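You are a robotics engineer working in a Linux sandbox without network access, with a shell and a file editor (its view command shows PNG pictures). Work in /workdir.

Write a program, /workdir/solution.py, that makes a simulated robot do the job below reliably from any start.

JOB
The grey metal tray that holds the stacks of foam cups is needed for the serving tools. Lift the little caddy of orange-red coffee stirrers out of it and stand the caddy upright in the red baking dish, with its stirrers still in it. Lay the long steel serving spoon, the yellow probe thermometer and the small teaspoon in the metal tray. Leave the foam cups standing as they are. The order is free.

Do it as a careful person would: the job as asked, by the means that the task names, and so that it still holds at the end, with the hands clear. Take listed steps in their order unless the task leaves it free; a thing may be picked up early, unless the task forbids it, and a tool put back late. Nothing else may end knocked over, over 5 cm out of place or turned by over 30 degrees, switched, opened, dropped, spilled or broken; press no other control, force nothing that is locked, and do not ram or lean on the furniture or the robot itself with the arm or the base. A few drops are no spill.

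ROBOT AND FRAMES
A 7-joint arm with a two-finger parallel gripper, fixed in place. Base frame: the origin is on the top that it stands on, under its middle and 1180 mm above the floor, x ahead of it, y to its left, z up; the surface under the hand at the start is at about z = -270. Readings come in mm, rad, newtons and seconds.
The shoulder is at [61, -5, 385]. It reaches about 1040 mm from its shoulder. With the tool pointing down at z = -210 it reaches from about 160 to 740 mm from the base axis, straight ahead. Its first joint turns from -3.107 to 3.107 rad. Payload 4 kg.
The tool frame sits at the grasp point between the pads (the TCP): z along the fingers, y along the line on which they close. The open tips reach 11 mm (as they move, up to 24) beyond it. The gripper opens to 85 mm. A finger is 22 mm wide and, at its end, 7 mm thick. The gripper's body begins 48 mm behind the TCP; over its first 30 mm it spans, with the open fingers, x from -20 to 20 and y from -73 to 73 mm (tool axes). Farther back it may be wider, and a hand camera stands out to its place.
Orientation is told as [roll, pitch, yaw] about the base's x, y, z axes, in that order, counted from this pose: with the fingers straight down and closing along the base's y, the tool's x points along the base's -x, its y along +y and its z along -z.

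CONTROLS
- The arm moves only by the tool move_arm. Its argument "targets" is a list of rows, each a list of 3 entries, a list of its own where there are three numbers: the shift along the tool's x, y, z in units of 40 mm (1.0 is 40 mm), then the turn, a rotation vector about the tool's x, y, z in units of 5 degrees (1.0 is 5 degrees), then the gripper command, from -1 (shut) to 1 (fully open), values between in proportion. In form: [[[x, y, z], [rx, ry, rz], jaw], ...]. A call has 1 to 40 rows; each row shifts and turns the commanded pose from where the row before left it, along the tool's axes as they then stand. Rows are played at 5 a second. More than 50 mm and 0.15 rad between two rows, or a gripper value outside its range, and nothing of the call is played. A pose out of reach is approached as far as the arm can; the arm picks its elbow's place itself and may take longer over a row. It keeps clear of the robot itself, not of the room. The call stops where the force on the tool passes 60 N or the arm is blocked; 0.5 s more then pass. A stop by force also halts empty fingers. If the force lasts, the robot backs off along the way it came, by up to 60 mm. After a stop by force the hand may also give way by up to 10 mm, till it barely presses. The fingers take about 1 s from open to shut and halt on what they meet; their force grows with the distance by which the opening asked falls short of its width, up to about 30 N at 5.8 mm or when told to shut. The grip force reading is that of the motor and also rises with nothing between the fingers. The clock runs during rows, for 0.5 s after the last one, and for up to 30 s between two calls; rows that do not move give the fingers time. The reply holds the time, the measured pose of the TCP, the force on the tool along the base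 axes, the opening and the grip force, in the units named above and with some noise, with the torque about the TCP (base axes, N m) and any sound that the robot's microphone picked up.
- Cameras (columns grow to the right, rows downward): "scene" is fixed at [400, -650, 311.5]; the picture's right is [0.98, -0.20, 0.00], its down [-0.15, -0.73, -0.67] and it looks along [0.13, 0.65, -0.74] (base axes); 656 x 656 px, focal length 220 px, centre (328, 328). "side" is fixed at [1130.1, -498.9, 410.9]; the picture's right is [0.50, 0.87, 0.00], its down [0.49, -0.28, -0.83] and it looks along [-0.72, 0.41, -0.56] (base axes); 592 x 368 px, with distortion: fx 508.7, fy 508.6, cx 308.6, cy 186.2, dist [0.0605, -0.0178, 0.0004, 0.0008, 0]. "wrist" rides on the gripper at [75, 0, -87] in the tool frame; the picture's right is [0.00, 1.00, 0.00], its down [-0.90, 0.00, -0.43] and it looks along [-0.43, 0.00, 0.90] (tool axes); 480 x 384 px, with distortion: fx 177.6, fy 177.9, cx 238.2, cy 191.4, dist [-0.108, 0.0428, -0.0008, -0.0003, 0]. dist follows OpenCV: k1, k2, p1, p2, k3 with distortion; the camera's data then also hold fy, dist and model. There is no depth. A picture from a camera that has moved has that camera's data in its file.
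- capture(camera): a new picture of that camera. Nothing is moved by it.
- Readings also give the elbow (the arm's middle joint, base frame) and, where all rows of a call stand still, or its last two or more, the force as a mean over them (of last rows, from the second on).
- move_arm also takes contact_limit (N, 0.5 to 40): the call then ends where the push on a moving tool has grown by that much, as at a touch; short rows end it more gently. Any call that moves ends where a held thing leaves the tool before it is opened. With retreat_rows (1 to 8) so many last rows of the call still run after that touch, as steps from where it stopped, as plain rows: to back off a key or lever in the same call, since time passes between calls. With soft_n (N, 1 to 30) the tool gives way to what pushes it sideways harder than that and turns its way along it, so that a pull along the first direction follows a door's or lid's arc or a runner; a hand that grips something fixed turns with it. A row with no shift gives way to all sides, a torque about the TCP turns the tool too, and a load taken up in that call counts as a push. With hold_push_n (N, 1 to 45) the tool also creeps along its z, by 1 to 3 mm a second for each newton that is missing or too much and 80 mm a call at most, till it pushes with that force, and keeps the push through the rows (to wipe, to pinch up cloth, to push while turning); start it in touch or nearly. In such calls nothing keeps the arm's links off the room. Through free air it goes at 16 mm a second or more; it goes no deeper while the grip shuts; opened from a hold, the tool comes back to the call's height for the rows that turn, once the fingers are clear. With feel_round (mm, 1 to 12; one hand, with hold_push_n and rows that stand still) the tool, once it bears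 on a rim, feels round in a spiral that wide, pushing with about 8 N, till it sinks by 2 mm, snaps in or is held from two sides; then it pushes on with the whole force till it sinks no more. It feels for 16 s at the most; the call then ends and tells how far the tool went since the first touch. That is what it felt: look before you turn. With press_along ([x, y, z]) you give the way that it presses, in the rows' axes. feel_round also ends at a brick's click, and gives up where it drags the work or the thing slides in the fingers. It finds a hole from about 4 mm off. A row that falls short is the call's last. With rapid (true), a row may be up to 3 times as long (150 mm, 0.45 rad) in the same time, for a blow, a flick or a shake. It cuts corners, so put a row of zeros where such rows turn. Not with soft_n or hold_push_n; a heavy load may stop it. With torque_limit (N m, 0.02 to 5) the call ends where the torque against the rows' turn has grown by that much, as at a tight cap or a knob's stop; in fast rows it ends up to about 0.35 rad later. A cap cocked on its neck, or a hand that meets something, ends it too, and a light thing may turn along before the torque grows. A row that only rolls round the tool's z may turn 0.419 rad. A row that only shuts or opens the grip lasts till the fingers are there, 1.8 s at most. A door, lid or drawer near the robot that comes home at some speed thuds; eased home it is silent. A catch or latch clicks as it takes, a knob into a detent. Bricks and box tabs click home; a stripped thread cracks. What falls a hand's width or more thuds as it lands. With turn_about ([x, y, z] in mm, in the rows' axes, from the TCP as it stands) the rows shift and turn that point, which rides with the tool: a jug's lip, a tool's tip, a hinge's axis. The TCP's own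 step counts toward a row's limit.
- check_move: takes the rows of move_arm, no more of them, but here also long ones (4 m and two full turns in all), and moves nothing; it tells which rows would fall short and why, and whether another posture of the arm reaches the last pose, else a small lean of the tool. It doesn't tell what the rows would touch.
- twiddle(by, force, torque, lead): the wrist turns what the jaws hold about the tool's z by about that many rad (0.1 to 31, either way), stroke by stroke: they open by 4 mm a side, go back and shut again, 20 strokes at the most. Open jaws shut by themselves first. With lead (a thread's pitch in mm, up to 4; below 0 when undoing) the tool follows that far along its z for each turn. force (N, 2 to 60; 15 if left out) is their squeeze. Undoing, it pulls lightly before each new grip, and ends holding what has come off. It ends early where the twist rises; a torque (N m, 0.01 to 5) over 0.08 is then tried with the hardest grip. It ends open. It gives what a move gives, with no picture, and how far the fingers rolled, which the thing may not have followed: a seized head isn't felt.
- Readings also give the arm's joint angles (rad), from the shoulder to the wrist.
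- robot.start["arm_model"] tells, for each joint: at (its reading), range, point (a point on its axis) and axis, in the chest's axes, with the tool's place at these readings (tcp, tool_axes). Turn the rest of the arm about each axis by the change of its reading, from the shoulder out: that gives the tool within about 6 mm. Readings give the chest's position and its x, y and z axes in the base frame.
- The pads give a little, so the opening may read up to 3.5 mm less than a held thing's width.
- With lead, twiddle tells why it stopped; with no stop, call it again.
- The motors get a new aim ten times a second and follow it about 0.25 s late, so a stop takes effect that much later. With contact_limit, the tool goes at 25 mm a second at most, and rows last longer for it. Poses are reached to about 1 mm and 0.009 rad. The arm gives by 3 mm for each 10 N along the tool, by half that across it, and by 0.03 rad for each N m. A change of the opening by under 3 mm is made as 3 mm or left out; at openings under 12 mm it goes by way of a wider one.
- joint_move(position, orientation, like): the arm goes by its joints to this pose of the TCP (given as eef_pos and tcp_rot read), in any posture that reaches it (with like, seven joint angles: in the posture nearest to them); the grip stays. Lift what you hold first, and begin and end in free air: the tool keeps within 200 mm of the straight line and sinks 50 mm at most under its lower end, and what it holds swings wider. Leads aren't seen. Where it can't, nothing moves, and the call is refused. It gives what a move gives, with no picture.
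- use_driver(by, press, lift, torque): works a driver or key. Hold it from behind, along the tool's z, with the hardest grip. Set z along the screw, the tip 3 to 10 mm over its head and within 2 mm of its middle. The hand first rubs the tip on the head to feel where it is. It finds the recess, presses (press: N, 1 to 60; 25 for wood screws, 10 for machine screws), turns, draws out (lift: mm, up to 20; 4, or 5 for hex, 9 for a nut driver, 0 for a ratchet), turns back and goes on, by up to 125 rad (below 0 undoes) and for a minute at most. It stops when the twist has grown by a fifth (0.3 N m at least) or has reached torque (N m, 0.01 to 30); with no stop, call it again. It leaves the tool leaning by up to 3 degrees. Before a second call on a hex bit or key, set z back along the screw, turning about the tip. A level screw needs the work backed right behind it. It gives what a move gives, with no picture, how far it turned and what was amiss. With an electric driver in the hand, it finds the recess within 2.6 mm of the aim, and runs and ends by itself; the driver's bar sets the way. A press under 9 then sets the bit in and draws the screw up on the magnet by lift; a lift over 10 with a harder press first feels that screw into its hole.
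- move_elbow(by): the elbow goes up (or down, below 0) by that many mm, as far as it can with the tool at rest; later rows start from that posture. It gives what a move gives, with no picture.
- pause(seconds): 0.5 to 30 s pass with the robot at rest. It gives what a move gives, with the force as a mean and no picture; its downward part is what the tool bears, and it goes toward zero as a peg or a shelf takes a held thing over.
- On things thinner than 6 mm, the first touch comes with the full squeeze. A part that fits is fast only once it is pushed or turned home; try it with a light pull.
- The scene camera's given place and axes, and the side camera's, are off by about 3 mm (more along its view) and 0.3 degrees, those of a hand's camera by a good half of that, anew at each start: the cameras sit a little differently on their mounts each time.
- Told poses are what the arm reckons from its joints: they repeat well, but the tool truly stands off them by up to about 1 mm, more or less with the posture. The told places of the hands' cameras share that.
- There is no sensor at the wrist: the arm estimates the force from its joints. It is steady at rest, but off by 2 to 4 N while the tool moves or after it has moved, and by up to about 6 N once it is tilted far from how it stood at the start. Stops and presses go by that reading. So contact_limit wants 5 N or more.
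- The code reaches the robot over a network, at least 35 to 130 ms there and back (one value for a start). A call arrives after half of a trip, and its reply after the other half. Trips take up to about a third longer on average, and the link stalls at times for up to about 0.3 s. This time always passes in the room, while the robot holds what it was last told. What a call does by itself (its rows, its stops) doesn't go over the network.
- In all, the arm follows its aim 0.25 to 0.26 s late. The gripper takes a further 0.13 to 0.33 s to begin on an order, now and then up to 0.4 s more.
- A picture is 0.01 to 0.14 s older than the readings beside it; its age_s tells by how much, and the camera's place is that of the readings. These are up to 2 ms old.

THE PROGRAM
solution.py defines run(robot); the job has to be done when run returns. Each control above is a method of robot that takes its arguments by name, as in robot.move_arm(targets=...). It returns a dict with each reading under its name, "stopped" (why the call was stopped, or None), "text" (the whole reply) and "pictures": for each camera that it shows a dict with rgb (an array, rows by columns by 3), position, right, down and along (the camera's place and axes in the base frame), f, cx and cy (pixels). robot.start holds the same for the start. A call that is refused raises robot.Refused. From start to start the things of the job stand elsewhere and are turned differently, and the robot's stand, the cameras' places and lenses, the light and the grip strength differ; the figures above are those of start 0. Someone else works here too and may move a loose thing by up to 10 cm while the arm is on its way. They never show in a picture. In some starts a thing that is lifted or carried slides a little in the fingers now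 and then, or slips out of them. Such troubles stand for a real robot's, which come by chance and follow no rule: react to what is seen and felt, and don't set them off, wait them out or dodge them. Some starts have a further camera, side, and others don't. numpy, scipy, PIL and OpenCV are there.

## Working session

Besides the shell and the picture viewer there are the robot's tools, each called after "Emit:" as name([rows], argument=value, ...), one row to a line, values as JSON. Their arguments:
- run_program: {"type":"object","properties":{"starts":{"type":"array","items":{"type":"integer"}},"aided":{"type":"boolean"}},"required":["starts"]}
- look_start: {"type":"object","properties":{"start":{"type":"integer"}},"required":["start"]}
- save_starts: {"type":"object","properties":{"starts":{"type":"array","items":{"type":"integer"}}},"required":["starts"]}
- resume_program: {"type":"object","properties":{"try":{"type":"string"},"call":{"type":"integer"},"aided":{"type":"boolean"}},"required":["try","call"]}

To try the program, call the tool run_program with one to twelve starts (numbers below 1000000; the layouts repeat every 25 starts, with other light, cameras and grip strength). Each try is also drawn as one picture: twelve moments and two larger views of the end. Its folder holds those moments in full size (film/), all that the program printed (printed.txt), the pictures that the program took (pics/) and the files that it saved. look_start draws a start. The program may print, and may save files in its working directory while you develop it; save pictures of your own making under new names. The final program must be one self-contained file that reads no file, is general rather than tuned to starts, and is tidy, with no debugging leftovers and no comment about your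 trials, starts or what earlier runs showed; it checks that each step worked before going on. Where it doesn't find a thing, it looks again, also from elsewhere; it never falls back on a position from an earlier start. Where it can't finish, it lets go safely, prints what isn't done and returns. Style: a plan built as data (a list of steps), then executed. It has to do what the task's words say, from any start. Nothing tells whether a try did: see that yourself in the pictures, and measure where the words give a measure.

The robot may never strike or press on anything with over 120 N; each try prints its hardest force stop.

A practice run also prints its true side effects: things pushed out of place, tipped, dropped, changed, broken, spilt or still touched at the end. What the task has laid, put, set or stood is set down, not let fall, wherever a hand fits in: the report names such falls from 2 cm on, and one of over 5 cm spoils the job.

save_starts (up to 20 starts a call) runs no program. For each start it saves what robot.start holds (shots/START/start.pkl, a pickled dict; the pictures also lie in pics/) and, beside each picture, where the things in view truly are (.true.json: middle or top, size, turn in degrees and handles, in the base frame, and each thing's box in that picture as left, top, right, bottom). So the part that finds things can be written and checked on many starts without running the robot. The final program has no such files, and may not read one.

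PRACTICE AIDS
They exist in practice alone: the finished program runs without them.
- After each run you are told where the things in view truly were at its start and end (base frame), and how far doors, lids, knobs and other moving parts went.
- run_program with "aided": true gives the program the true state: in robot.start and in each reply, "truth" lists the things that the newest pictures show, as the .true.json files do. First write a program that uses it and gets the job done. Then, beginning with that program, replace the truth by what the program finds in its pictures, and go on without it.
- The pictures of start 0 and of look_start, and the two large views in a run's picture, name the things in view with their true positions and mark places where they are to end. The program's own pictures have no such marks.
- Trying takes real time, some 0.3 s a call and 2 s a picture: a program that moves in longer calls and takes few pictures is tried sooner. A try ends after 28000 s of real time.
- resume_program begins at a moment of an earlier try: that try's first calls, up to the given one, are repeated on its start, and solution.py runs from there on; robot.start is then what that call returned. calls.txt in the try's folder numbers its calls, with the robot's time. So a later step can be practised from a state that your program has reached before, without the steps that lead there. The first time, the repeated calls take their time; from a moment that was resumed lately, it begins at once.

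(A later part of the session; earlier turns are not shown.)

View /tmp/m.png

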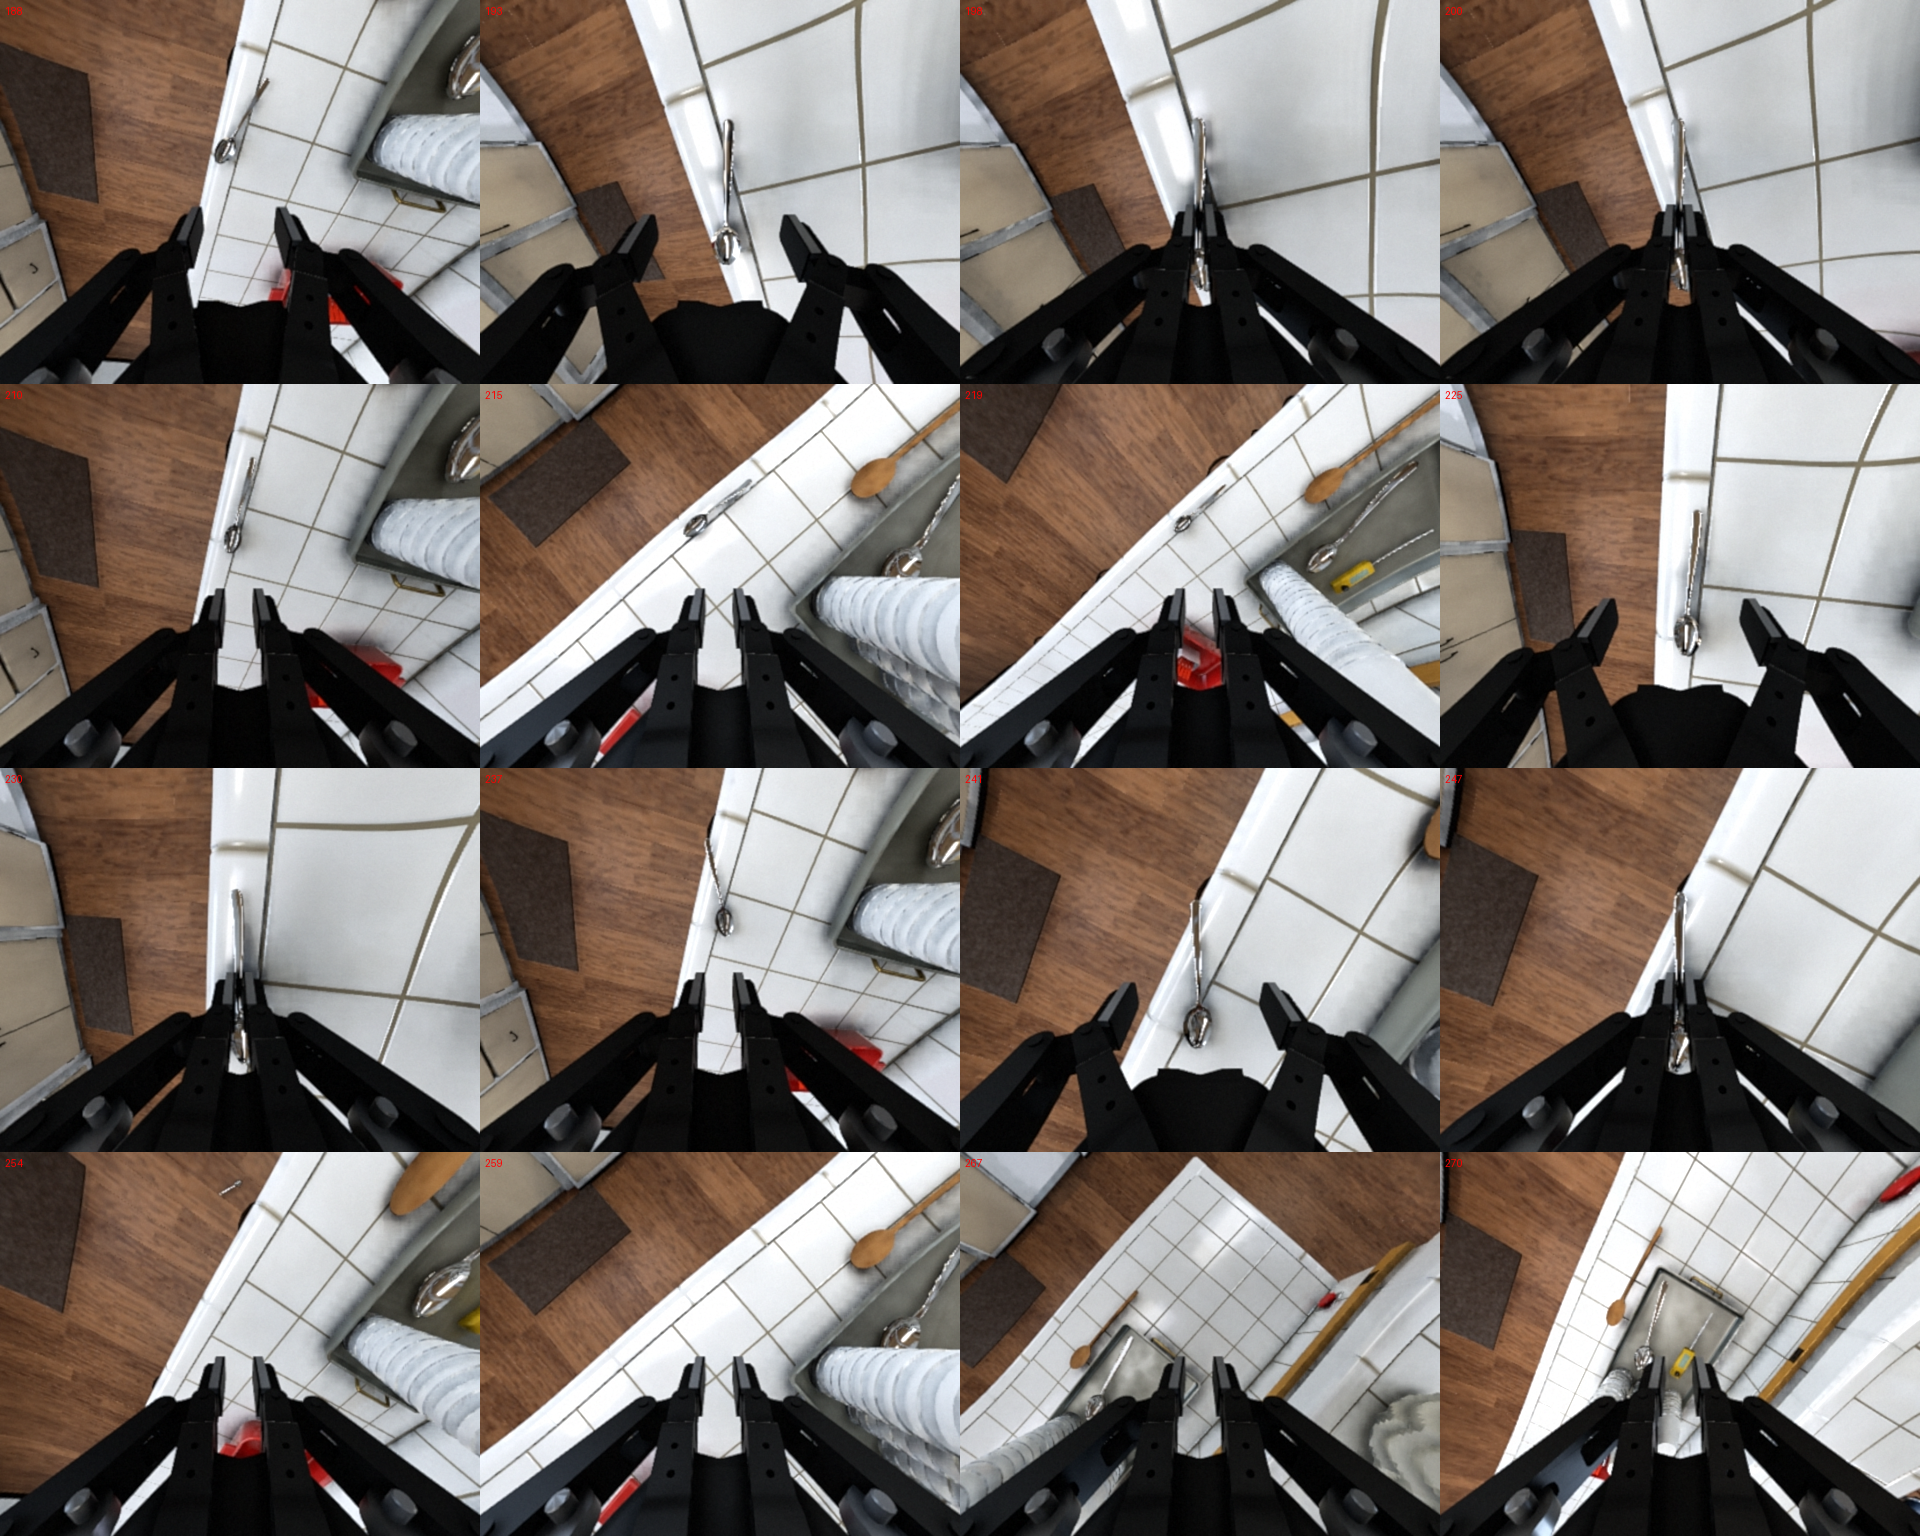

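```bash
cd /workdir; cat dev/d_plan.py
```

```text
# ---------------------------------------------------------------- planning

SHOULDER = np.array([60., 0., 385.])
UPPER_ARM, FOREARM, HAND = 421., 314.5, 309.5
POLE_TURN = 2.0   # of the first joint, where the upper arm meets the pole of the stand
COUNTER = block(0, 0, 4000, 4000, 0, bottom=-500, margin=-2)
ANY_CUPS = block(0, 0, 4000, 4000, max(top for _, _, top in CUP_STACKS), margin=20)


def bearing(points):
    return np.arctan2(points[..., 1] - SHOULDER[1], points[..., 0] - SHOULDER[0])


def untwisted(poses, twist=0.):
    """The same poses, with headings counted so that the wrist's twist is nearest to the given one."""
    poses = np.array(poses, float)
    poses[..., 3] = bearing(poses) + twist + wrap(poses[..., 3] - bearing(poses) - twist)
    return poses


def hand_at(place, height, inner):
    """Poses given in the frame of a thing, as they lie with the thing at a place and height."""
    x, y, heading = np.moveaxis(compose(place, inner[..., [0, 1, 3]]), -1, 0)
    parts = np.broadcast_arrays(x, y, height + inner[..., 2], heading, inner[..., 4], inner[..., 5])
    return untwisted(np.stack(parts, -1))


def between(start, end, step, turn):
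    count = max(np.linalg.norm((end - start)[:3]) / step, np.linalg.norm((end - start)[3:]) / turn, 1)
    return np.linspace(start, end, int(np.ceil(count)) + 1)


def posture(poses):
    """With the elbow up and the fingers in the plane of the arm: how far each pose lies inside the arm's
    reach, its joint angles, and balls that fill the forearm."""
    axes = tool_axes(poses)
    along = axes[..., 2]
    wrist = poses[:, :3] - HAND * along
    span = np.linalg.norm(wrist - SHOULDER, axis=1)
    way = (wrist - SHOULDER) / span[:, None]
    apart = np.maximum(np.linalg.norm(np.cross(way, along), axis=1), 1e-9)
    normal = np.cross(way, along) / apart[:, None]
    rise = np.arccos(np.clip((UPPER_ARM ** 2 + span ** 2 - FOREARM ** 2) / (2 * UPPER_ARM * span), -1, 1))[:, None]
    upper = way * np.cos(rise) + np.cross(way, normal) * np.sin(rise)
    elbow = SHOULDER + UPPER_ARM * upper

    def angle(start, end, about):
        return np.arctan2((np.cross(start, end) * about).sum(1), (start * end).sum(1))

    facing = bearing(wrist)
    left = np.column_stack([unit(facing + np.pi / 2), 0 * facing])
    turn = facing + wrap(2 * (bearing(elbow) - facing)) / 2
    hinge = np.column_stack([unit(turn + np.pi / 2), 0 * turn])
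    bend, twist = angle(wrist - elbow, along, normal), poses[:, 3] - facing
    twist += wrap(angle(-axes[..., 1], normal, along) - twist)
    joints = np.column_stack([turn, angle(UP[:3], upper, hinge), angle(normal, hinge, upper),
                              angle(upper, wrist - elbow, normal), 0 * turn, bend, twist])
    slack = np.min([727 - span, span - 255, 300 * (apart - 0.08), 100 * (1.2 - np.abs(angle(left, normal, way))),
                    200 * (1.95 - np.abs(bend)), 100 * (2.8 - np.abs(twist)),
                    200 * (2.3 - np.abs(facing)), 200 * (POLE_TURN - turn)], 0)
    centres = np.linspace(wrist, elbow, 7, axis=1)
    return slack, joints, np.concatenate([centres, np.full(centres.shape[:2] + (1,), 52.)], -1)


def sway(start, end):
    """How far the TCP leaves the straight line while the joints go from one posture to another."""
    joints = np.array([start, np.add(start, end) / 2, end])
    axes, places = Rotation.identity(), 0
    for length, angles in zip((UPPER_ARM, FOREARM, HAND), np.split(joints[:, :6] * [1, 1, -1, 1, -1, 1], 3, 1)):
        axes = axes * Rotation.from_euler("ZY", angles)
        places = places + axes.apply((0, 0, length))
    return np.linalg.norm(places[1] - (places[0] + places[2]) / 2)


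def hops(start, end):
    """Poses that lead from one pose to another, so close together that the joints can take the hand along."""
    for count in range(len(between(start, end, 120, 0.55)), len(between(start, end, 20, 0.1)) + 1):
        poses = np.linspace(start, end, count)
        joints = posture(poses)[1]
        if max(map(sway, joints, joints[1:])) < 6:
            break
    return poses[1:]


def room(scene, poses, balls, blocks):
    """The room that the forearm and the balls on the tool have at each pose."""
    return gap(np.concatenate([carried(poses, balls), posture(poses)[2]], 1), blocks, scene.level)


def room_above(scene, poses, balls, blocks):
    """The least room on the way straight down to each pose: the blocks count as reaching that much lower."""
    return room(scene, poses, balls, blocks - [0, 0, 0, 0, 0, 0, 70, 0, 0])


def hazards(scene, *without):
    return np.vstack([scene.obstacles(*without), COUNTER if TRAY in scene.places else ANY_CUPS])


def strain(margin, wanted):
    """A cost that is nil for a margin as wide as wanted, and infinite for none."""
    return np.where(margin < 0, np.inf, np.maximum(wanted - margin, 0) ** 2 / wanted)


def effort(poses):
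    slack, joints, _ = posture(poses)
    return strain(slack, 30) + 2 * joints[:, 6] ** 2 + 6 * joints[:, 2] ** 2


def tip_drop(poses, opening):
    """How far the lowest corner of the fingertips lies under the TCP."""
    return np.abs(tool_axes(poses)[..., 2, :]) @ [11, opening / 2 + 7, tip_reach(opening)]


def tips_at(poses, opening, width):
    """Poses moved so that the fingertips, not the TCP, stand at the given spots while they shut."""
    poses = poses.copy()
    poses[:, :2] -= tool_axes(poses)[:, :2, 2] * (tip_reach(width) - 6)
    poses[:, 2] += np.maximum(tip_drop(poses, opening), tip_drop(poses, width))
    return poses


@dataclass(frozen=True)
class Hold:
    thing: Thing
    grip: Grip
    inner: np.ndarray   # the hand's pose in the thing's frame

    @property
    def balls(self):
        """The hand and the thing, both as it was taken and as it hangs after a slide, in the tool's frame."""
        own = np.vstack([self.thing.balls, self.thing.balls - self.thing.sag * UP[:4]])
        centres = (own[:, :3] - self.inner[:3]) @ tool_axes(self.inner)
        return np.vstack([hand_balls(self.grip.width), np.column_stack([centres, own[:, 3]])])

    @property
    def release(self):
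        return min(self.grip.width + 14, FULL_OPEN)

    def place(self, pose):
        """Where the thing is when the hand is at a pose."""
        yaw = pose[3] - self.inner[3]
        return np.r_[pose[:2] - turned(self.inner[:2], yaw), wrap(yaw)]


def holds_of(scene, thing, place):
    """The ways to take a thing that lies at a place, with their costs, the best first."""
    found = []
    others, own = scene.obstacles(thing), np.vstack([blocks_at(place, thing.blocks), COUNTER])
    for rank, grip in enumerate(thing.grips):
        leans = np.arange(-grip.lean, grip.lean + 0.01, 0.1)
        rolls = np.unique(np.linspace(-grip.roll, grip.roll, 7))
        spot, flip, lean, roll = combos(range(len(grip.at)), (0, 1), leans, rolls).T
        inner = tips_at(np.column_stack([np.take(grip.at, spot.astype(int)), 0 * spot, 0 * spot + grip.tips,
                                         grip.across + np.pi * flip, lean, roll]), grip.opening, grip.width)
        poses = hand_at(place, scene.foot(thing), inner)
        costs = (effort(poses) + effort(poses + 70 * UP) + 60 * rank + 5 * spot + 8 * flip
                 + np.where(lean > 0, 40, 120) * lean ** 2 + 900 * roll ** 2)
        usable = np.isfinite(costs)
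        if usable.any():
            inner, poses, costs, balls = inner[usable], poses[usable], costs[usable], hand_balls(grip.opening)
            free = room_above(scene, poses, balls, others)
            costs += 3 * strain(free, 15) + strain(room(scene, poses, balls, own), 1)
            found += [(cost, Hold(thing, grip, pose)) for cost, pose in zip(costs, inner) if np.isfinite(cost)]
    return sorted(found, key=lambda item: item[0])


def goals_in(scene, thing, container):
    """The places where a thing has room on a container's floor, and their costs."""
    half_x, half_y, floor = container.floor
    if thing in UTENSILS:
        yaws = np.radians([side + turn for side in (-90, 90) for turn in (-40, -18, -12, -6, 0, 6, 12, 18, 40)])
        spots = combos(np.arange(-100, 101, 8), np.arange(-40, 141, 6), yaws)
        costs = 0.2 * thing.radius * np.abs(np.cos(spots[:, 2])) - 0.08 * np.abs(spots[:, 0])
    else:
        spots = combos((-30, -15, 0, 15, 30), (-10, 0, 10), np.radians(np.arange(0, 360, 15)))
        costs = 0.3 * np.abs(spots[:, 0]) + 0.8 * np.abs(spots[:, 1]) + 5 * np.abs(np.sin(spots[:, 2]))
    inside = (np.abs(placed(spots, thing.balls)[..., :2]) < (half_x, half_y)).all((1, 2))
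    places, costs = compose(scene.places[container], spots[inside]), costs[inside]
    free = gap(placed(places, thing.balls, scene.level + floor), scene.obstacles(thing), scene.level)
    costs = costs + 4 * strain(free, 22)
    return places[np.isfinite(costs)], costs[np.isfinite(costs)]


def plan_transfer(scene, holds, container):
    """Of the holds and of all places in the container, the best pair: the hold and the pose to let go at."""
    if not holds:
        return None
    thing = holds[0][1].thing
    places, place_costs = goals_in(scene, thing, container)
    best, tried = (np.inf, None), set()
    for hold_cost, hold in holds:
        kind = (hold.grip, *np.round(hold.inner[3:5], 2))
        if kind in tried or not len(places) or hold_cost + place_costs.min() >= best[0]:
            continue
        tried.add(kind)
        level_hand = hold.inner * [1, 0, 1, 1, 1, 0] if hold.inner[5] else hold.inner
        poses = hand_at(places, scene.level + container.floor[2], level_hand)
        swing = np.abs(poses[:, 3] - hand_at(scene.places[thing], 0, hold.inner)[3])
        costs = hold_cost + place_costs + effort(poses) + effort(poses + 70 * UP) + 4 * swing
        for batch in np.array_split(np.argsort(costs), len(costs) // 100 + 1):
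            if costs[batch[0]] >= best[0]:
                break
            free = room_above(scene, poses[batch], hand_balls(hold.release), scene.obstacles(thing))
            totals = costs[batch] + 3 * strain(free, 20)
            if totals.min() < best[0]:
                best = (totals.min(), (hold, poses[batch[totals.argmin()]]))
    return best[1]


def plan_pull(scene, thing):
    """How to draw a far thing nearer with the shut fingertips: the pose behind it and the pose at the end."""
    place, grip = scene.places[thing], thing.grips[0]
    spot = compose(place, (grip.at[-1], 0, 0))
    across = place[2] + np.copysign(np.pi / 2, np.sin(bearing(spot) - place[2]))
    turn, lean, beyond, way = combos(np.arange(-0.6, 0.61, 0.15), np.arange(0.2, 1.11, 0.1),
                                     grip.width / 2 + np.arange(16, 70, 6), (-0.4, 0, 0.4)).T
    hooks = untwisted(tips_at(np.column_stack([spot[:2] + beyond[:, None] * unit(across), 0 * lean + scene.level + 3,
                                               across + turn, lean, 0 * lean]), 0, 0))
    shifts = np.column_stack([-unit(across + way), np.zeros((len(way), 4))])
    ends = hooks + shifts * (beyond - grip.width / 2 + 60)[:, None]
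    moved = place + shifts[:, :3] * 80
    balls, others = hand_balls(0), scene.obstacles(thing)
    own = blocks_at(place, thing.blocks)
    costs = (effort(hooks) + effort(hooks + 60 * UP) + 30 * (lean ** 2 + turn ** 2) + 0.1 * beyond
             + 20 * np.abs(wrap(across + way - bearing(spot)))
             + strain(room(scene, hooks, balls, own), 5) + strain(room(scene, hooks, balls, COUNTER), 1)
             + strain(np.minimum(*[room_above(scene, poses, balls, others) for poses in (hooks, ends)]), 15)
             + strain(gap(placed(moved, thing.balls, scene.level), others, scene.level) + 25, 45))
    costs[~scene.on_counter(ends[:, :2], 10)] = np.inf
    if not np.isfinite(costs.min()):
        raise Trouble(f"the {thing.name} is out of reach")
    return hooks[costs.argmin()], ends[costs.argmin()], moved[costs.argmin()]


def plan_look(scene, start, target, height, balls, used=()):
    """A pose from which the hand's camera sees a spot from about that height, away from the used eyes."""
    turn, lean, rise = combos(np.arange(-2.4, 2.5, 0.3), np.arange(0, 0.8, 0.15), (0, 40, 90, 160, 260)).T
    heading, high = bearing(target) + turn, height + rise
    eyes = np.column_stack([target[:2] - unit(heading) * (high * np.tan(lean - 0.08))[:, None], scene.level + high])
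    poses = np.column_stack([eyes, heading, lean, 0 * lean])
    poses[:, :3] -= tool_axes(poses) @ CAMERA_AT
    poses, blocks = untwisted(poses), hazards(scene)
    sight = np.linspace(np.r_[target[:2], scene.level], eyes, 12, axis=1)
    sight = np.concatenate([sight, np.broadcast_to(np.linspace(50, 5, 12)[:, None], (len(eyes), 12, 1))], -1)
    costs = (effort(poses) + 2 * strain(room(scene, poses, balls, blocks) - 10, 35) + 150 * lean ** 2 + 0.25 * rise
             + 4 * np.abs(poses[:, 3] - start[3])
             + np.maximum(-gap(sight, tall(scene.obstacles()), scene.level), 0))
    for eye in used:
        costs += np.maximum(110 - np.linalg.norm(eyes - eye, axis=1), 0)
    return poses[costs.argmin()] if np.isfinite(costs.min()) else None


def plan_route(scene, start, goal, balls, blocks, climb):
    """Waypoints from one pose to another: up, over, straight or by a lane along the counter, and down.

    climb is the cost of each mm of height, against 1 for each mm of the way.
    """
    ends = np.array([start, goal])
    least_room = min(room(scene, ends, balls, blocks).min(), 0) - 1
    least_slack = min(posture(ends)[0].min(), 0) - 3

    def strains(poses):
        reached = strain(posture(poses)[0] - least_slack, 1)
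        return reached + strain(room(scene, poses, balls, blocks) - least_room, 30)

    @lru_cache(maxsize=None)
    def length(a, b):
        return np.linalg.norm(np.subtract(b, a) * [1, 1, 1, 60, 60, 60])

    @lru_cache(maxsize=None)
    def toll(a, b):
        return 0.1 * max(length(a, b), 1) * strains(between(np.array(a), np.array(b), 15, 0.1)).mean()

    start, goal = tuple(start), tuple(goal)
    first, last = relative(scene.counter, ends[:, :2])[:, 1]
    grid = combos(np.arange(90, COUNTER_DEPTH, 45), np.linspace(0, 1, 4), (0, 0.5, 1))
    spots = placed(scene.counter, np.column_stack([grid[:, 0], first + grid[:, 1] * (last - first), 0 * grid[:, 0]]))
    lanes = np.column_stack([spots, ends[0, 3:] + grid[:, 2:] * (ends[1] - ends[0])[3:]])
    ahead = grid[None] - grid[:, None]
    follows = (ahead[..., 0] == 0) & (ahead[..., 1] > 0) & (ahead[..., 2] >= 0)
    routes = []
    for z in np.unique(np.maximum(scene.level + np.array([60, 80, 100, 125, 160, 220, 300, 380, 450, 540]),
                                  ends[:, 2].min())):
        over_start, over_goal = ((*pose[:2], max(z, pose[2]), *pose[3:]) for pose in (start, goal))
        exits = [tuple(over_start + np.r_[shift, 0, 0, 0, 0]) for shift in combos((0, -45, 45), (0, -45, 45))]
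        leave = min(exits, key=lambda pose: toll(start, pose) + 2 * length(over_start, pose))
        fixed = climb * z + toll(start, leave) + toll(over_goal, goal) + length(start, leave) + length(over_goal, goal)
        free = np.isfinite(strains(lanes + z * UP))
        vias = [tuple(pose) for pose in lanes + z * UP]
        detours = ([[]] + [[vias[k]] for k in np.flatnonzero(free)]
                   + [[vias[j], vias[k]] for j, k in np.argwhere(follows & free & free[:, None])])
        for detour in detours:
            stops = [leave, *detour, over_goal]
            routes.append((fixed + sum(map(length, stops, stops[1:])) + 40 * len(detour), stops))
    best = (np.inf, None)
    for cost, stops in sorted(routes):
        if cost >= best[0]:
            break
        for k in (-2, 0, 1)[:len(stops) - 1]:
            cost += toll(stops[k], stops[k + 1]) if cost < best[0] else 0
        if cost < best[0]:
            best = (cost, stops + [goal])
    if best[1] is None:
        raise NoWay("there is no clear way for the hand")
    return np.array(best[1])
```

```bash
cd /workdir; cat dev/a_geom.py dev/b_things.py
```

```text
"""Move the stirrer caddy from the cup tray into the baking dish and lay three utensils in the tray.

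Lengths are in mm and angles in rad. A place is (x, y, yaw) on the counter, in the base frame.
A pose is (x, y, z, heading, lean, roll) of the TCP: heading is the way that the hand's camera side
faces, lean tips the fingers toward that side, and roll tips them along the line on which they close.
"""
import itertools
from collections import Counter
from dataclasses import dataclass
from functools import lru_cache

import cv2
import numpy as np
from scipy.ndimage import distance_transform_edt, gaussian_filter1d
from scipy.spatial.transform import Rotation

UP = np.array([0., 0., 1., 0., 0., 0.])


class Trouble(Exception):
    """A step did not go as planned."""


class NoWay(Trouble):
    """The hand has no clear way to a pose."""


class NotFound(Trouble):
    """A thing shows nowhere on the counter."""


# ---------------------------------------------------------------- geometry

def wrap(angle):
    return (angle + np.pi) % (2 * np.pi) - np.pi


def ramp(value, low, high):
    return np.clip((value - low) / (high - low), 0, 1)


def unit(angle):
    return np.stack([np.cos(angle), np.sin(angle)], -1)


def combos(*ranges):
    return np.array(list(itertools.product(*ranges)), float)


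def turned(xy, angle):
    c, s = np.cos(angle), np.sin(angle)
    return np.stack([c * xy[..., 0] - s * xy[..., 1], s * xy[..., 0] + c * xy[..., 1]], -1)


def placed(place, points, level=0.):
    """Rows (x, y, z, ...) given in a thing's frame, as they lie with the thing at one or many places."""
    place = np.asarray(place, float)[..., None, :]
    out = np.array(np.broadcast_to(points, place.shape[:-2] + points.shape))
    out[..., :2] = turned(points[:, :2], place[..., 2]) + place[..., :2]
    out[..., 2] += level
    return out


def compose(place, inner):
    """The place of something that stands at `inner` in the frame of `place`."""
    place, inner = np.asarray(place, float), np.asarray(inner, float)
    xy = place[..., :2] + turned(inner[..., :2], place[..., 2])
    return np.concatenate([xy, place[..., 2:] + inner[..., 2:]], -1)


def relative(place, xy):
    return turned(xy - place[:2], -place[2])


def tool_axes(pose):
    return Rotation.from_euler("ZYX", pose[..., 3:] * [1, -1, 1]).as_matrix() * [1, -1, -1]


def beads(start, end, radius):
    """Balls (x, y, z, radius) that fill a rod."""
    count = int(np.ceil(np.linalg.norm(np.subtract(end, start)) / (1.2 * radius))) + 1
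    return np.column_stack([np.linspace(start, end, count), np.full(count, float(radius))])


def block(x, y, half_x, half_y, top, bottom=-50., corner=0., margin=3., yaw=0.):
    """An upright obstacle with rounded corners, and the margin to keep from it."""
    return np.array([[x, y, yaw, half_x, half_y, corner, bottom, top, margin]], float)


def walls(half_x, half_y, thick, top):
    return np.vstack([block(s * (half_x - thick / 2), 0, thick / 2, half_y, top, margin=1) for s in (-1, 1)]
                     + [block(0, s * (half_y - thick / 2), half_x, thick / 2, top, margin=1) for s in (-1, 1)])


def blocks_at(place, blocks):
    return np.column_stack([compose(place, blocks[:, :3]), blocks[:, 3:]])


def gap(balls, blocks, level):
    """The least room, beyond the margins, between each set of balls and the blocks."""
    x, y, z, radius = np.moveaxis(balls.astype(np.float32), -1, 0)
    least = np.full(x.shape, 1e4, np.float32)
    for bx, by, yaw, half_x, half_y, corner, bottom, top, margin in blocks.astype(np.float32):
        c, s = np.cos(yaw), np.sin(yaw)
        u = np.abs(c * (x - bx) + s * (y - by)) - (half_x - corner)
        v = np.abs(c * (y - by) - s * (x - bx)) - (half_y - corner)
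        flat = np.hypot(np.maximum(u, 0), np.maximum(v, 0)) + np.minimum(np.maximum(u, v), 0) - corner
        high = np.maximum(z - np.float32(level + top), np.float32(level + bottom) - z)
        room = np.hypot(np.maximum(flat, 0), np.maximum(high, 0)) + np.minimum(np.maximum(flat, high), 0)
        least = np.minimum(least, room - margin)
    return (least - radius).min(-1)


# ---------------------------------------------------------------- the hand

FULL_OPEN = 85.
CAMERA_AT = np.array([75., 0., -87.])


def tip_reach(opening):
    """How far the fingertips reach beyond the TCP; they swing forward as they shut."""
    return np.sqrt(57.15 ** 2 - (opening / 2 - 5) ** 2) - 32.3


@lru_cache(maxsize=None)
def hand_balls(opening):
    tip, half = tip_reach(opening), opening / 2
    parts = [beads((0, -12, -76), (0, 12, -76), 31), beads((0, 0, -110), (0, 0, -310), 42),
             beads((45, 0, -110), (76, 0, -99), 29), beads((60, -24, -149), (60, 24, -149), 27),
             beads((-38, 0, -95), (-38, 0, -112), 26)]
    for side in (-1, 1):
        knuckle = (0, side * (half + 14), tip - 54)
        parts += [beads((x, side * (half + 3.5), tip - 4), (x, side * (half + 5), tip - 36), 5) for x in (-6.5, 6.5)]
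        parts += [beads((0, side * (half + 9), tip - 42), knuckle, 13), beads(knuckle, (0, side * 54, -84), 17),
                  beads((0, side * (half + 3), tip - 54), (0, side * 20, -72), 18)]
    return np.vstack(parts)


def carried(poses, balls):
    """Balls given in the tool's frame, as they lie at each of the poses."""
    centres = poses[:, None, :3] + balls[:, :3] @ tool_axes(poses).transpose(0, 2, 1)
    return np.concatenate([centres, np.broadcast_to(balls[:, 3:], centres.shape[:2] + (1,))], -1)


# ---------------------------------------------------------------- the things

def outline(points, depth=10., side=0, hole=False, closed=True, spacing=6.):
    """Probes (x, y, z, outward x, outward y, depth, side) along a counter-clockwise line.

    depth is how far the thing's colour goes on inside the line. With side 1 a probe counts only where
    the wall under it faces the camera, with -1 only where it does not.
    """
    points = np.column_stack([points, np.broadcast_to(depth, len(points))]).astype(float)
    if closed:
        points = np.vstack([points, points[:1]])
    run = np.r_[0, np.cumsum(np.linalg.norm(np.diff(points[:, :2], axis=0), axis=1))]
    knots = np.linspace(0, run[-1], max(2, round(run[-1] / spacing)) + 1)
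    line = np.column_stack([np.interp(knots, run, column) for column in points.T])
    middle, step = (line[1:] + line[:-1]) / 2, np.diff(line[:, :2], axis=0)
    outward = step[:, ::-1] * [1, -1] / np.linalg.norm(step, axis=1)[:, None] * (-1 if hole else 1)
    return np.column_stack([middle[:, :3], outward, middle[:, 3], np.full(len(middle), side)])


def rounded(half_x, half_y, corner, z, x=0., y=0.):
    quarters = [(1, 1), (-1, 1), (-1, -1), (1, -1)]
    ring = np.vstack([np.multiply(sign, (half_x - corner, half_y - corner))
                      + corner * unit((k + np.linspace(0, 1, 5)) * np.pi / 2) for k, sign in enumerate(quarters)])
    return np.column_stack([ring + (x, y), np.full(len(ring), z)])


def split(probes, key):
    return [probes[key(probes) == value] for value in np.unique(key(probes))]


def spoon_marks(kind, profile, neck, spacing):
    """The marks of a spoon's handle and bowl, from rows of (x, half width, height), widened by their blur."""
    profile = np.array(profile, float)
    ring = np.vstack([profile * [1, -1, 1], profile[::-1]])
    probes = outline(ring, depth=np.minimum(np.abs(ring[:, 1]), 3 + 0.12 * np.abs(ring[:, 1])), spacing=spacing)
    probes[:, :2] += 3 * probes[:, 3:5]
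    probes[:, 5] += 3
    return tuple((kind, part) for part in split(probes, lambda p: 2 * (p[:, 0] > neck) + (p[:, 1] > 0)))


@dataclass(frozen=True)
class Grip:
    """Where a thing may be taken, in its own frame."""
    at: tuple          # choices of the spot along its x, the best first
    across: float      # the heading of the hand; half a turn more will also do
    width: float
    opening: float
    tips: float        # height of the fingertips over the thing's foot
    lean: float
    roll: float


@dataclass(frozen=True, eq=False)
class Thing:
    name: str
    marks: tuple       # the parts that show it: a kind of shade, and probes along its border
    blur: float        # how coarsely it may be looked for
    faint: float       # the least score of a glimpse of it
    sure: float        # the least score of a full sight of it
    blocks: np.ndarray
    balls: np.ndarray = None
    grips: tuple = ()
    sag: float = 6.    # how far it may slide down in the fingers
    floor: tuple = None  # of a container: half length, half width and height
    rim: float = None

    @property
    def radius(self):
        return max(np.hypot(probes[:, 0], probes[:, 1]).max() for _, probes in self.marks)

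    @property
    def height(self):
        """The mean height of its marks."""
        return np.mean([probes[:, 2].mean() for _, probes in self.marks])

    def apart(self, places, other):
        """How far the thing has to move between two places."""
        step = places - other
        return np.hypot(step[..., 0], step[..., 1]) + np.abs(wrap(step[..., 2])) * self.radius / 2


CUP_STACKS = [(-84, -145, 357), (1, -135, 291), (86, -135, 209)]

TRAY = Thing(
    "metal tray",
    tuple(("grey", probes) for probes in split(outline(rounded(135, 210, 14, 28), depth=7, side=-1, spacing=10),
                                               lambda probes: np.abs(probes[:, 3]) > 0.7)),
    blur=12, faint=0.05, sure=0.16, floor=(120, 195, 3), rim=30,
    blocks=np.vstack([walls(135, 210, 12, 30), block(0, 220, 52, 12, 51), block(0, -220, 52, 12, 51)]
                     + [block(x, y, 40, 40, top, corner=40, margin=10) for x, y, top in CUP_STACKS]))

DISH = Thing(
    "baking dish",
    (("red", np.vstack([outline(rounded(125, 85, 30, 59), side=-1, spacing=10),
                        outline(rounded(114, 74, 24, 3), side=1, spacing=10)])),),
    blur=12, faint=0.075, sure=0.3, floor=(100, 62, 5), rim=58,
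    blocks=np.vstack([walls(125, 85, 14, 58), block(137, 0, 13, 33, 56, 42), block(-137, 0, 13, 33, 56, 42)]))

CADDY = Thing(
    "stirrer caddy",
    (("orange", outline([(-29, -14, 46), (-29, -31, 72), (29, -31, 72), (29, -14, 46)], depth=4,
                        closed=False, spacing=4)),
     ("steel", np.vstack([outline([(33, -16, 45), (33, 16, 45), (-33, 16, 45), (-33, -16, 45)], depth=1.2,
                                  closed=False, hole=True, spacing=4),
                          outline([(35, -18, 45), (35, 18, 45), (-35, 18, 45), (-35, -18, 45)], depth=1.2,
                                  closed=False, side=-1, spacing=4)]))),
    blur=5, faint=0.035, sure=0.27, sag=18,
    blocks=np.vstack([block(0, 0, 35, 18, 46), block(0, -23, 30, 10, 74, margin=0)]),
    balls=np.vstack([beads((-26, y, z), (26, y, z), 11) for y, z in [(-9, 11), (9, 11), (9, 36), (-9, 36), (-24, 62)]]),
    grips=(Grip((0,), np.pi / 2, 70, FULL_OPEN, 22, 0.6, 0), Grip((0,), np.pi / 2, 70, FULL_OPEN, 25, 0.9, 0),
           Grip((0,), 0, 36, FULL_OPEN, 25, 0.6, 0)))

SERVING_SPOON = Thing(
    "serving spoon",
    spoon_marks("busy", [(-134, 4, 3), (-128, 8, 3), (-80, 7.5, 5), (0, 5.5, 14), (50, 5, 20), (58, 14, 20),
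                         (70, 24, 20), (88, 28.5, 19), (106, 26, 18), (122, 17, 17), (134, 3, 16)], 52, 6),
    blur=7, faint=0.055, sure=0.35,
    blocks=np.vstack([block(-41, 0, 93, 8, 21), block(93, 0, 41, 29, 22, corner=24)]),
    balls=np.vstack([beads((-127, 0, 7), (50, 0, 14), 8), beads((64, 0, 12), (123, 0, 12), 12)]
                    + [beads((78, y, 12), (106, y, 12), 12) for y in (-16, 16)]),
    grips=(Grip((15, -10, -35), 0, 11, 38, 1, 0.9, 0.26), Grip((15, 30, -20, -60), 0, 11, 28, 1, 0.9, 0.26)))

THERMOMETER = Thing(
    "probe thermometer",
    (("yellow", np.vstack([outline(rounded(50, 19, 6, 19, 60), depth=5, side=-1, spacing=5),
                           outline(rounded(50, 19, 6, 1, 60), depth=5, side=1, spacing=5)])),
     ("yellow", np.vstack([outline(rounded(22.5, 10, 1, 20, 50.5), depth=4, hole=True, spacing=5),
                           outline(rounded(8, 8, 8, 26, 90), depth=4, hole=True, spacing=3)]))),
    blur=6, faint=0.085, sure=0.45,
    blocks=np.vstack([block(60, 0, 50, 19, 20), block(90, 0, 9, 9, 33, corner=9, margin=6), block(-50, 0, 60, 2, 12)]),
    balls=np.vstack([beads((-106, 0, 10), (10, 0, 10), 5), beads((90, 0, 24), (90, 0, 24), 9)]
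                    + [beads((19, y, 10), (101, y, 10), 10) for y in (-10, 10)]),
    grips=(Grip((48, 30), 0, 38, 62, 1.5, 0.9, 0.2), Grip((48, 66, 26, 84), 0, 38, 54, 1.5, 0.9, 0.2)))

TEASPOON = Thing(
    "teaspoon",
    spoon_marks("busy", [(-70, 2.5, 2), (-66, 4.5, 2), (-40, 4.2, 3), (0, 3.2, 9), (21, 2.8, 13), (26, 7, 13),
                         (33, 12.5, 13), (44, 14.5, 12), (55, 13, 11), (64, 8, 11), (70, 2, 10)], 22, 3.5),
    blur=5, faint=0.035, sure=0.45,
    blocks=np.vstack([block(-24, 0, 46, 5, 14), block(46, 0, 24, 15, 14, corner=12)]),
    balls=np.vstack([beads((-66, 0, 5), (22, 0, 9), 5), beads((36, 0, 12), (58, 0, 12), 13)]),
    grips=(Grip((0, -12), 0, 6.4, 30, 1, 0.9, 0.22), Grip((0, -20, -40), 0, 6.4, 22, 1, 0.9, 0.22)))

WOODEN_SPOON = Thing(
    "wooden spoon",
    spoon_marks("brown", [(-149, 5, 7), (66, 5.5, 7), (76, 14, 7), (92, 20, 7), (109, 22, 7), (126, 20, 7),
                          (141, 13, 7), (149, 3, 7)], 68, 8),
    blur=8, faint=0.2, sure=0.4,
    blocks=np.vstack([block(-40, 0, 109, 6, 14), block(109, 0, 40, 22, 14, corner=20)]))

STEEL_SPOONS = (SERVING_SPOON, TEASPOON)
UTENSILS = (SERVING_SPOON, THERMOMETER, TEASPOON)
LOOSE_THINGS = (CADDY, THERMOMETER, WOODEN_SPOON, SERVING_SPOON, TEASPOON)

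TILE = 108
COUNTER_DEPTH = 583.   # from the joint at the foot of the bar's wall to the front edge
STRIP_HEIGHT = 160.    # of the wooden strip on that wall
BAR = np.vstack([block(-192, 0, 200, 4000, 272, margin=6), block(-180, 0, 200, 4000, 272, 140),
                 block(-202, 0, 200, 4000, 475, margin=6)])
STAND = np.vstack([block(14, 45, 108, 176, 102, 45), block(0, 0, 115, 115, 50, corner=115),
                   block(-45, 170, 42, 42, 1200, corner=42), block(60, 0, 50, 50, 330, corner=50)])
```

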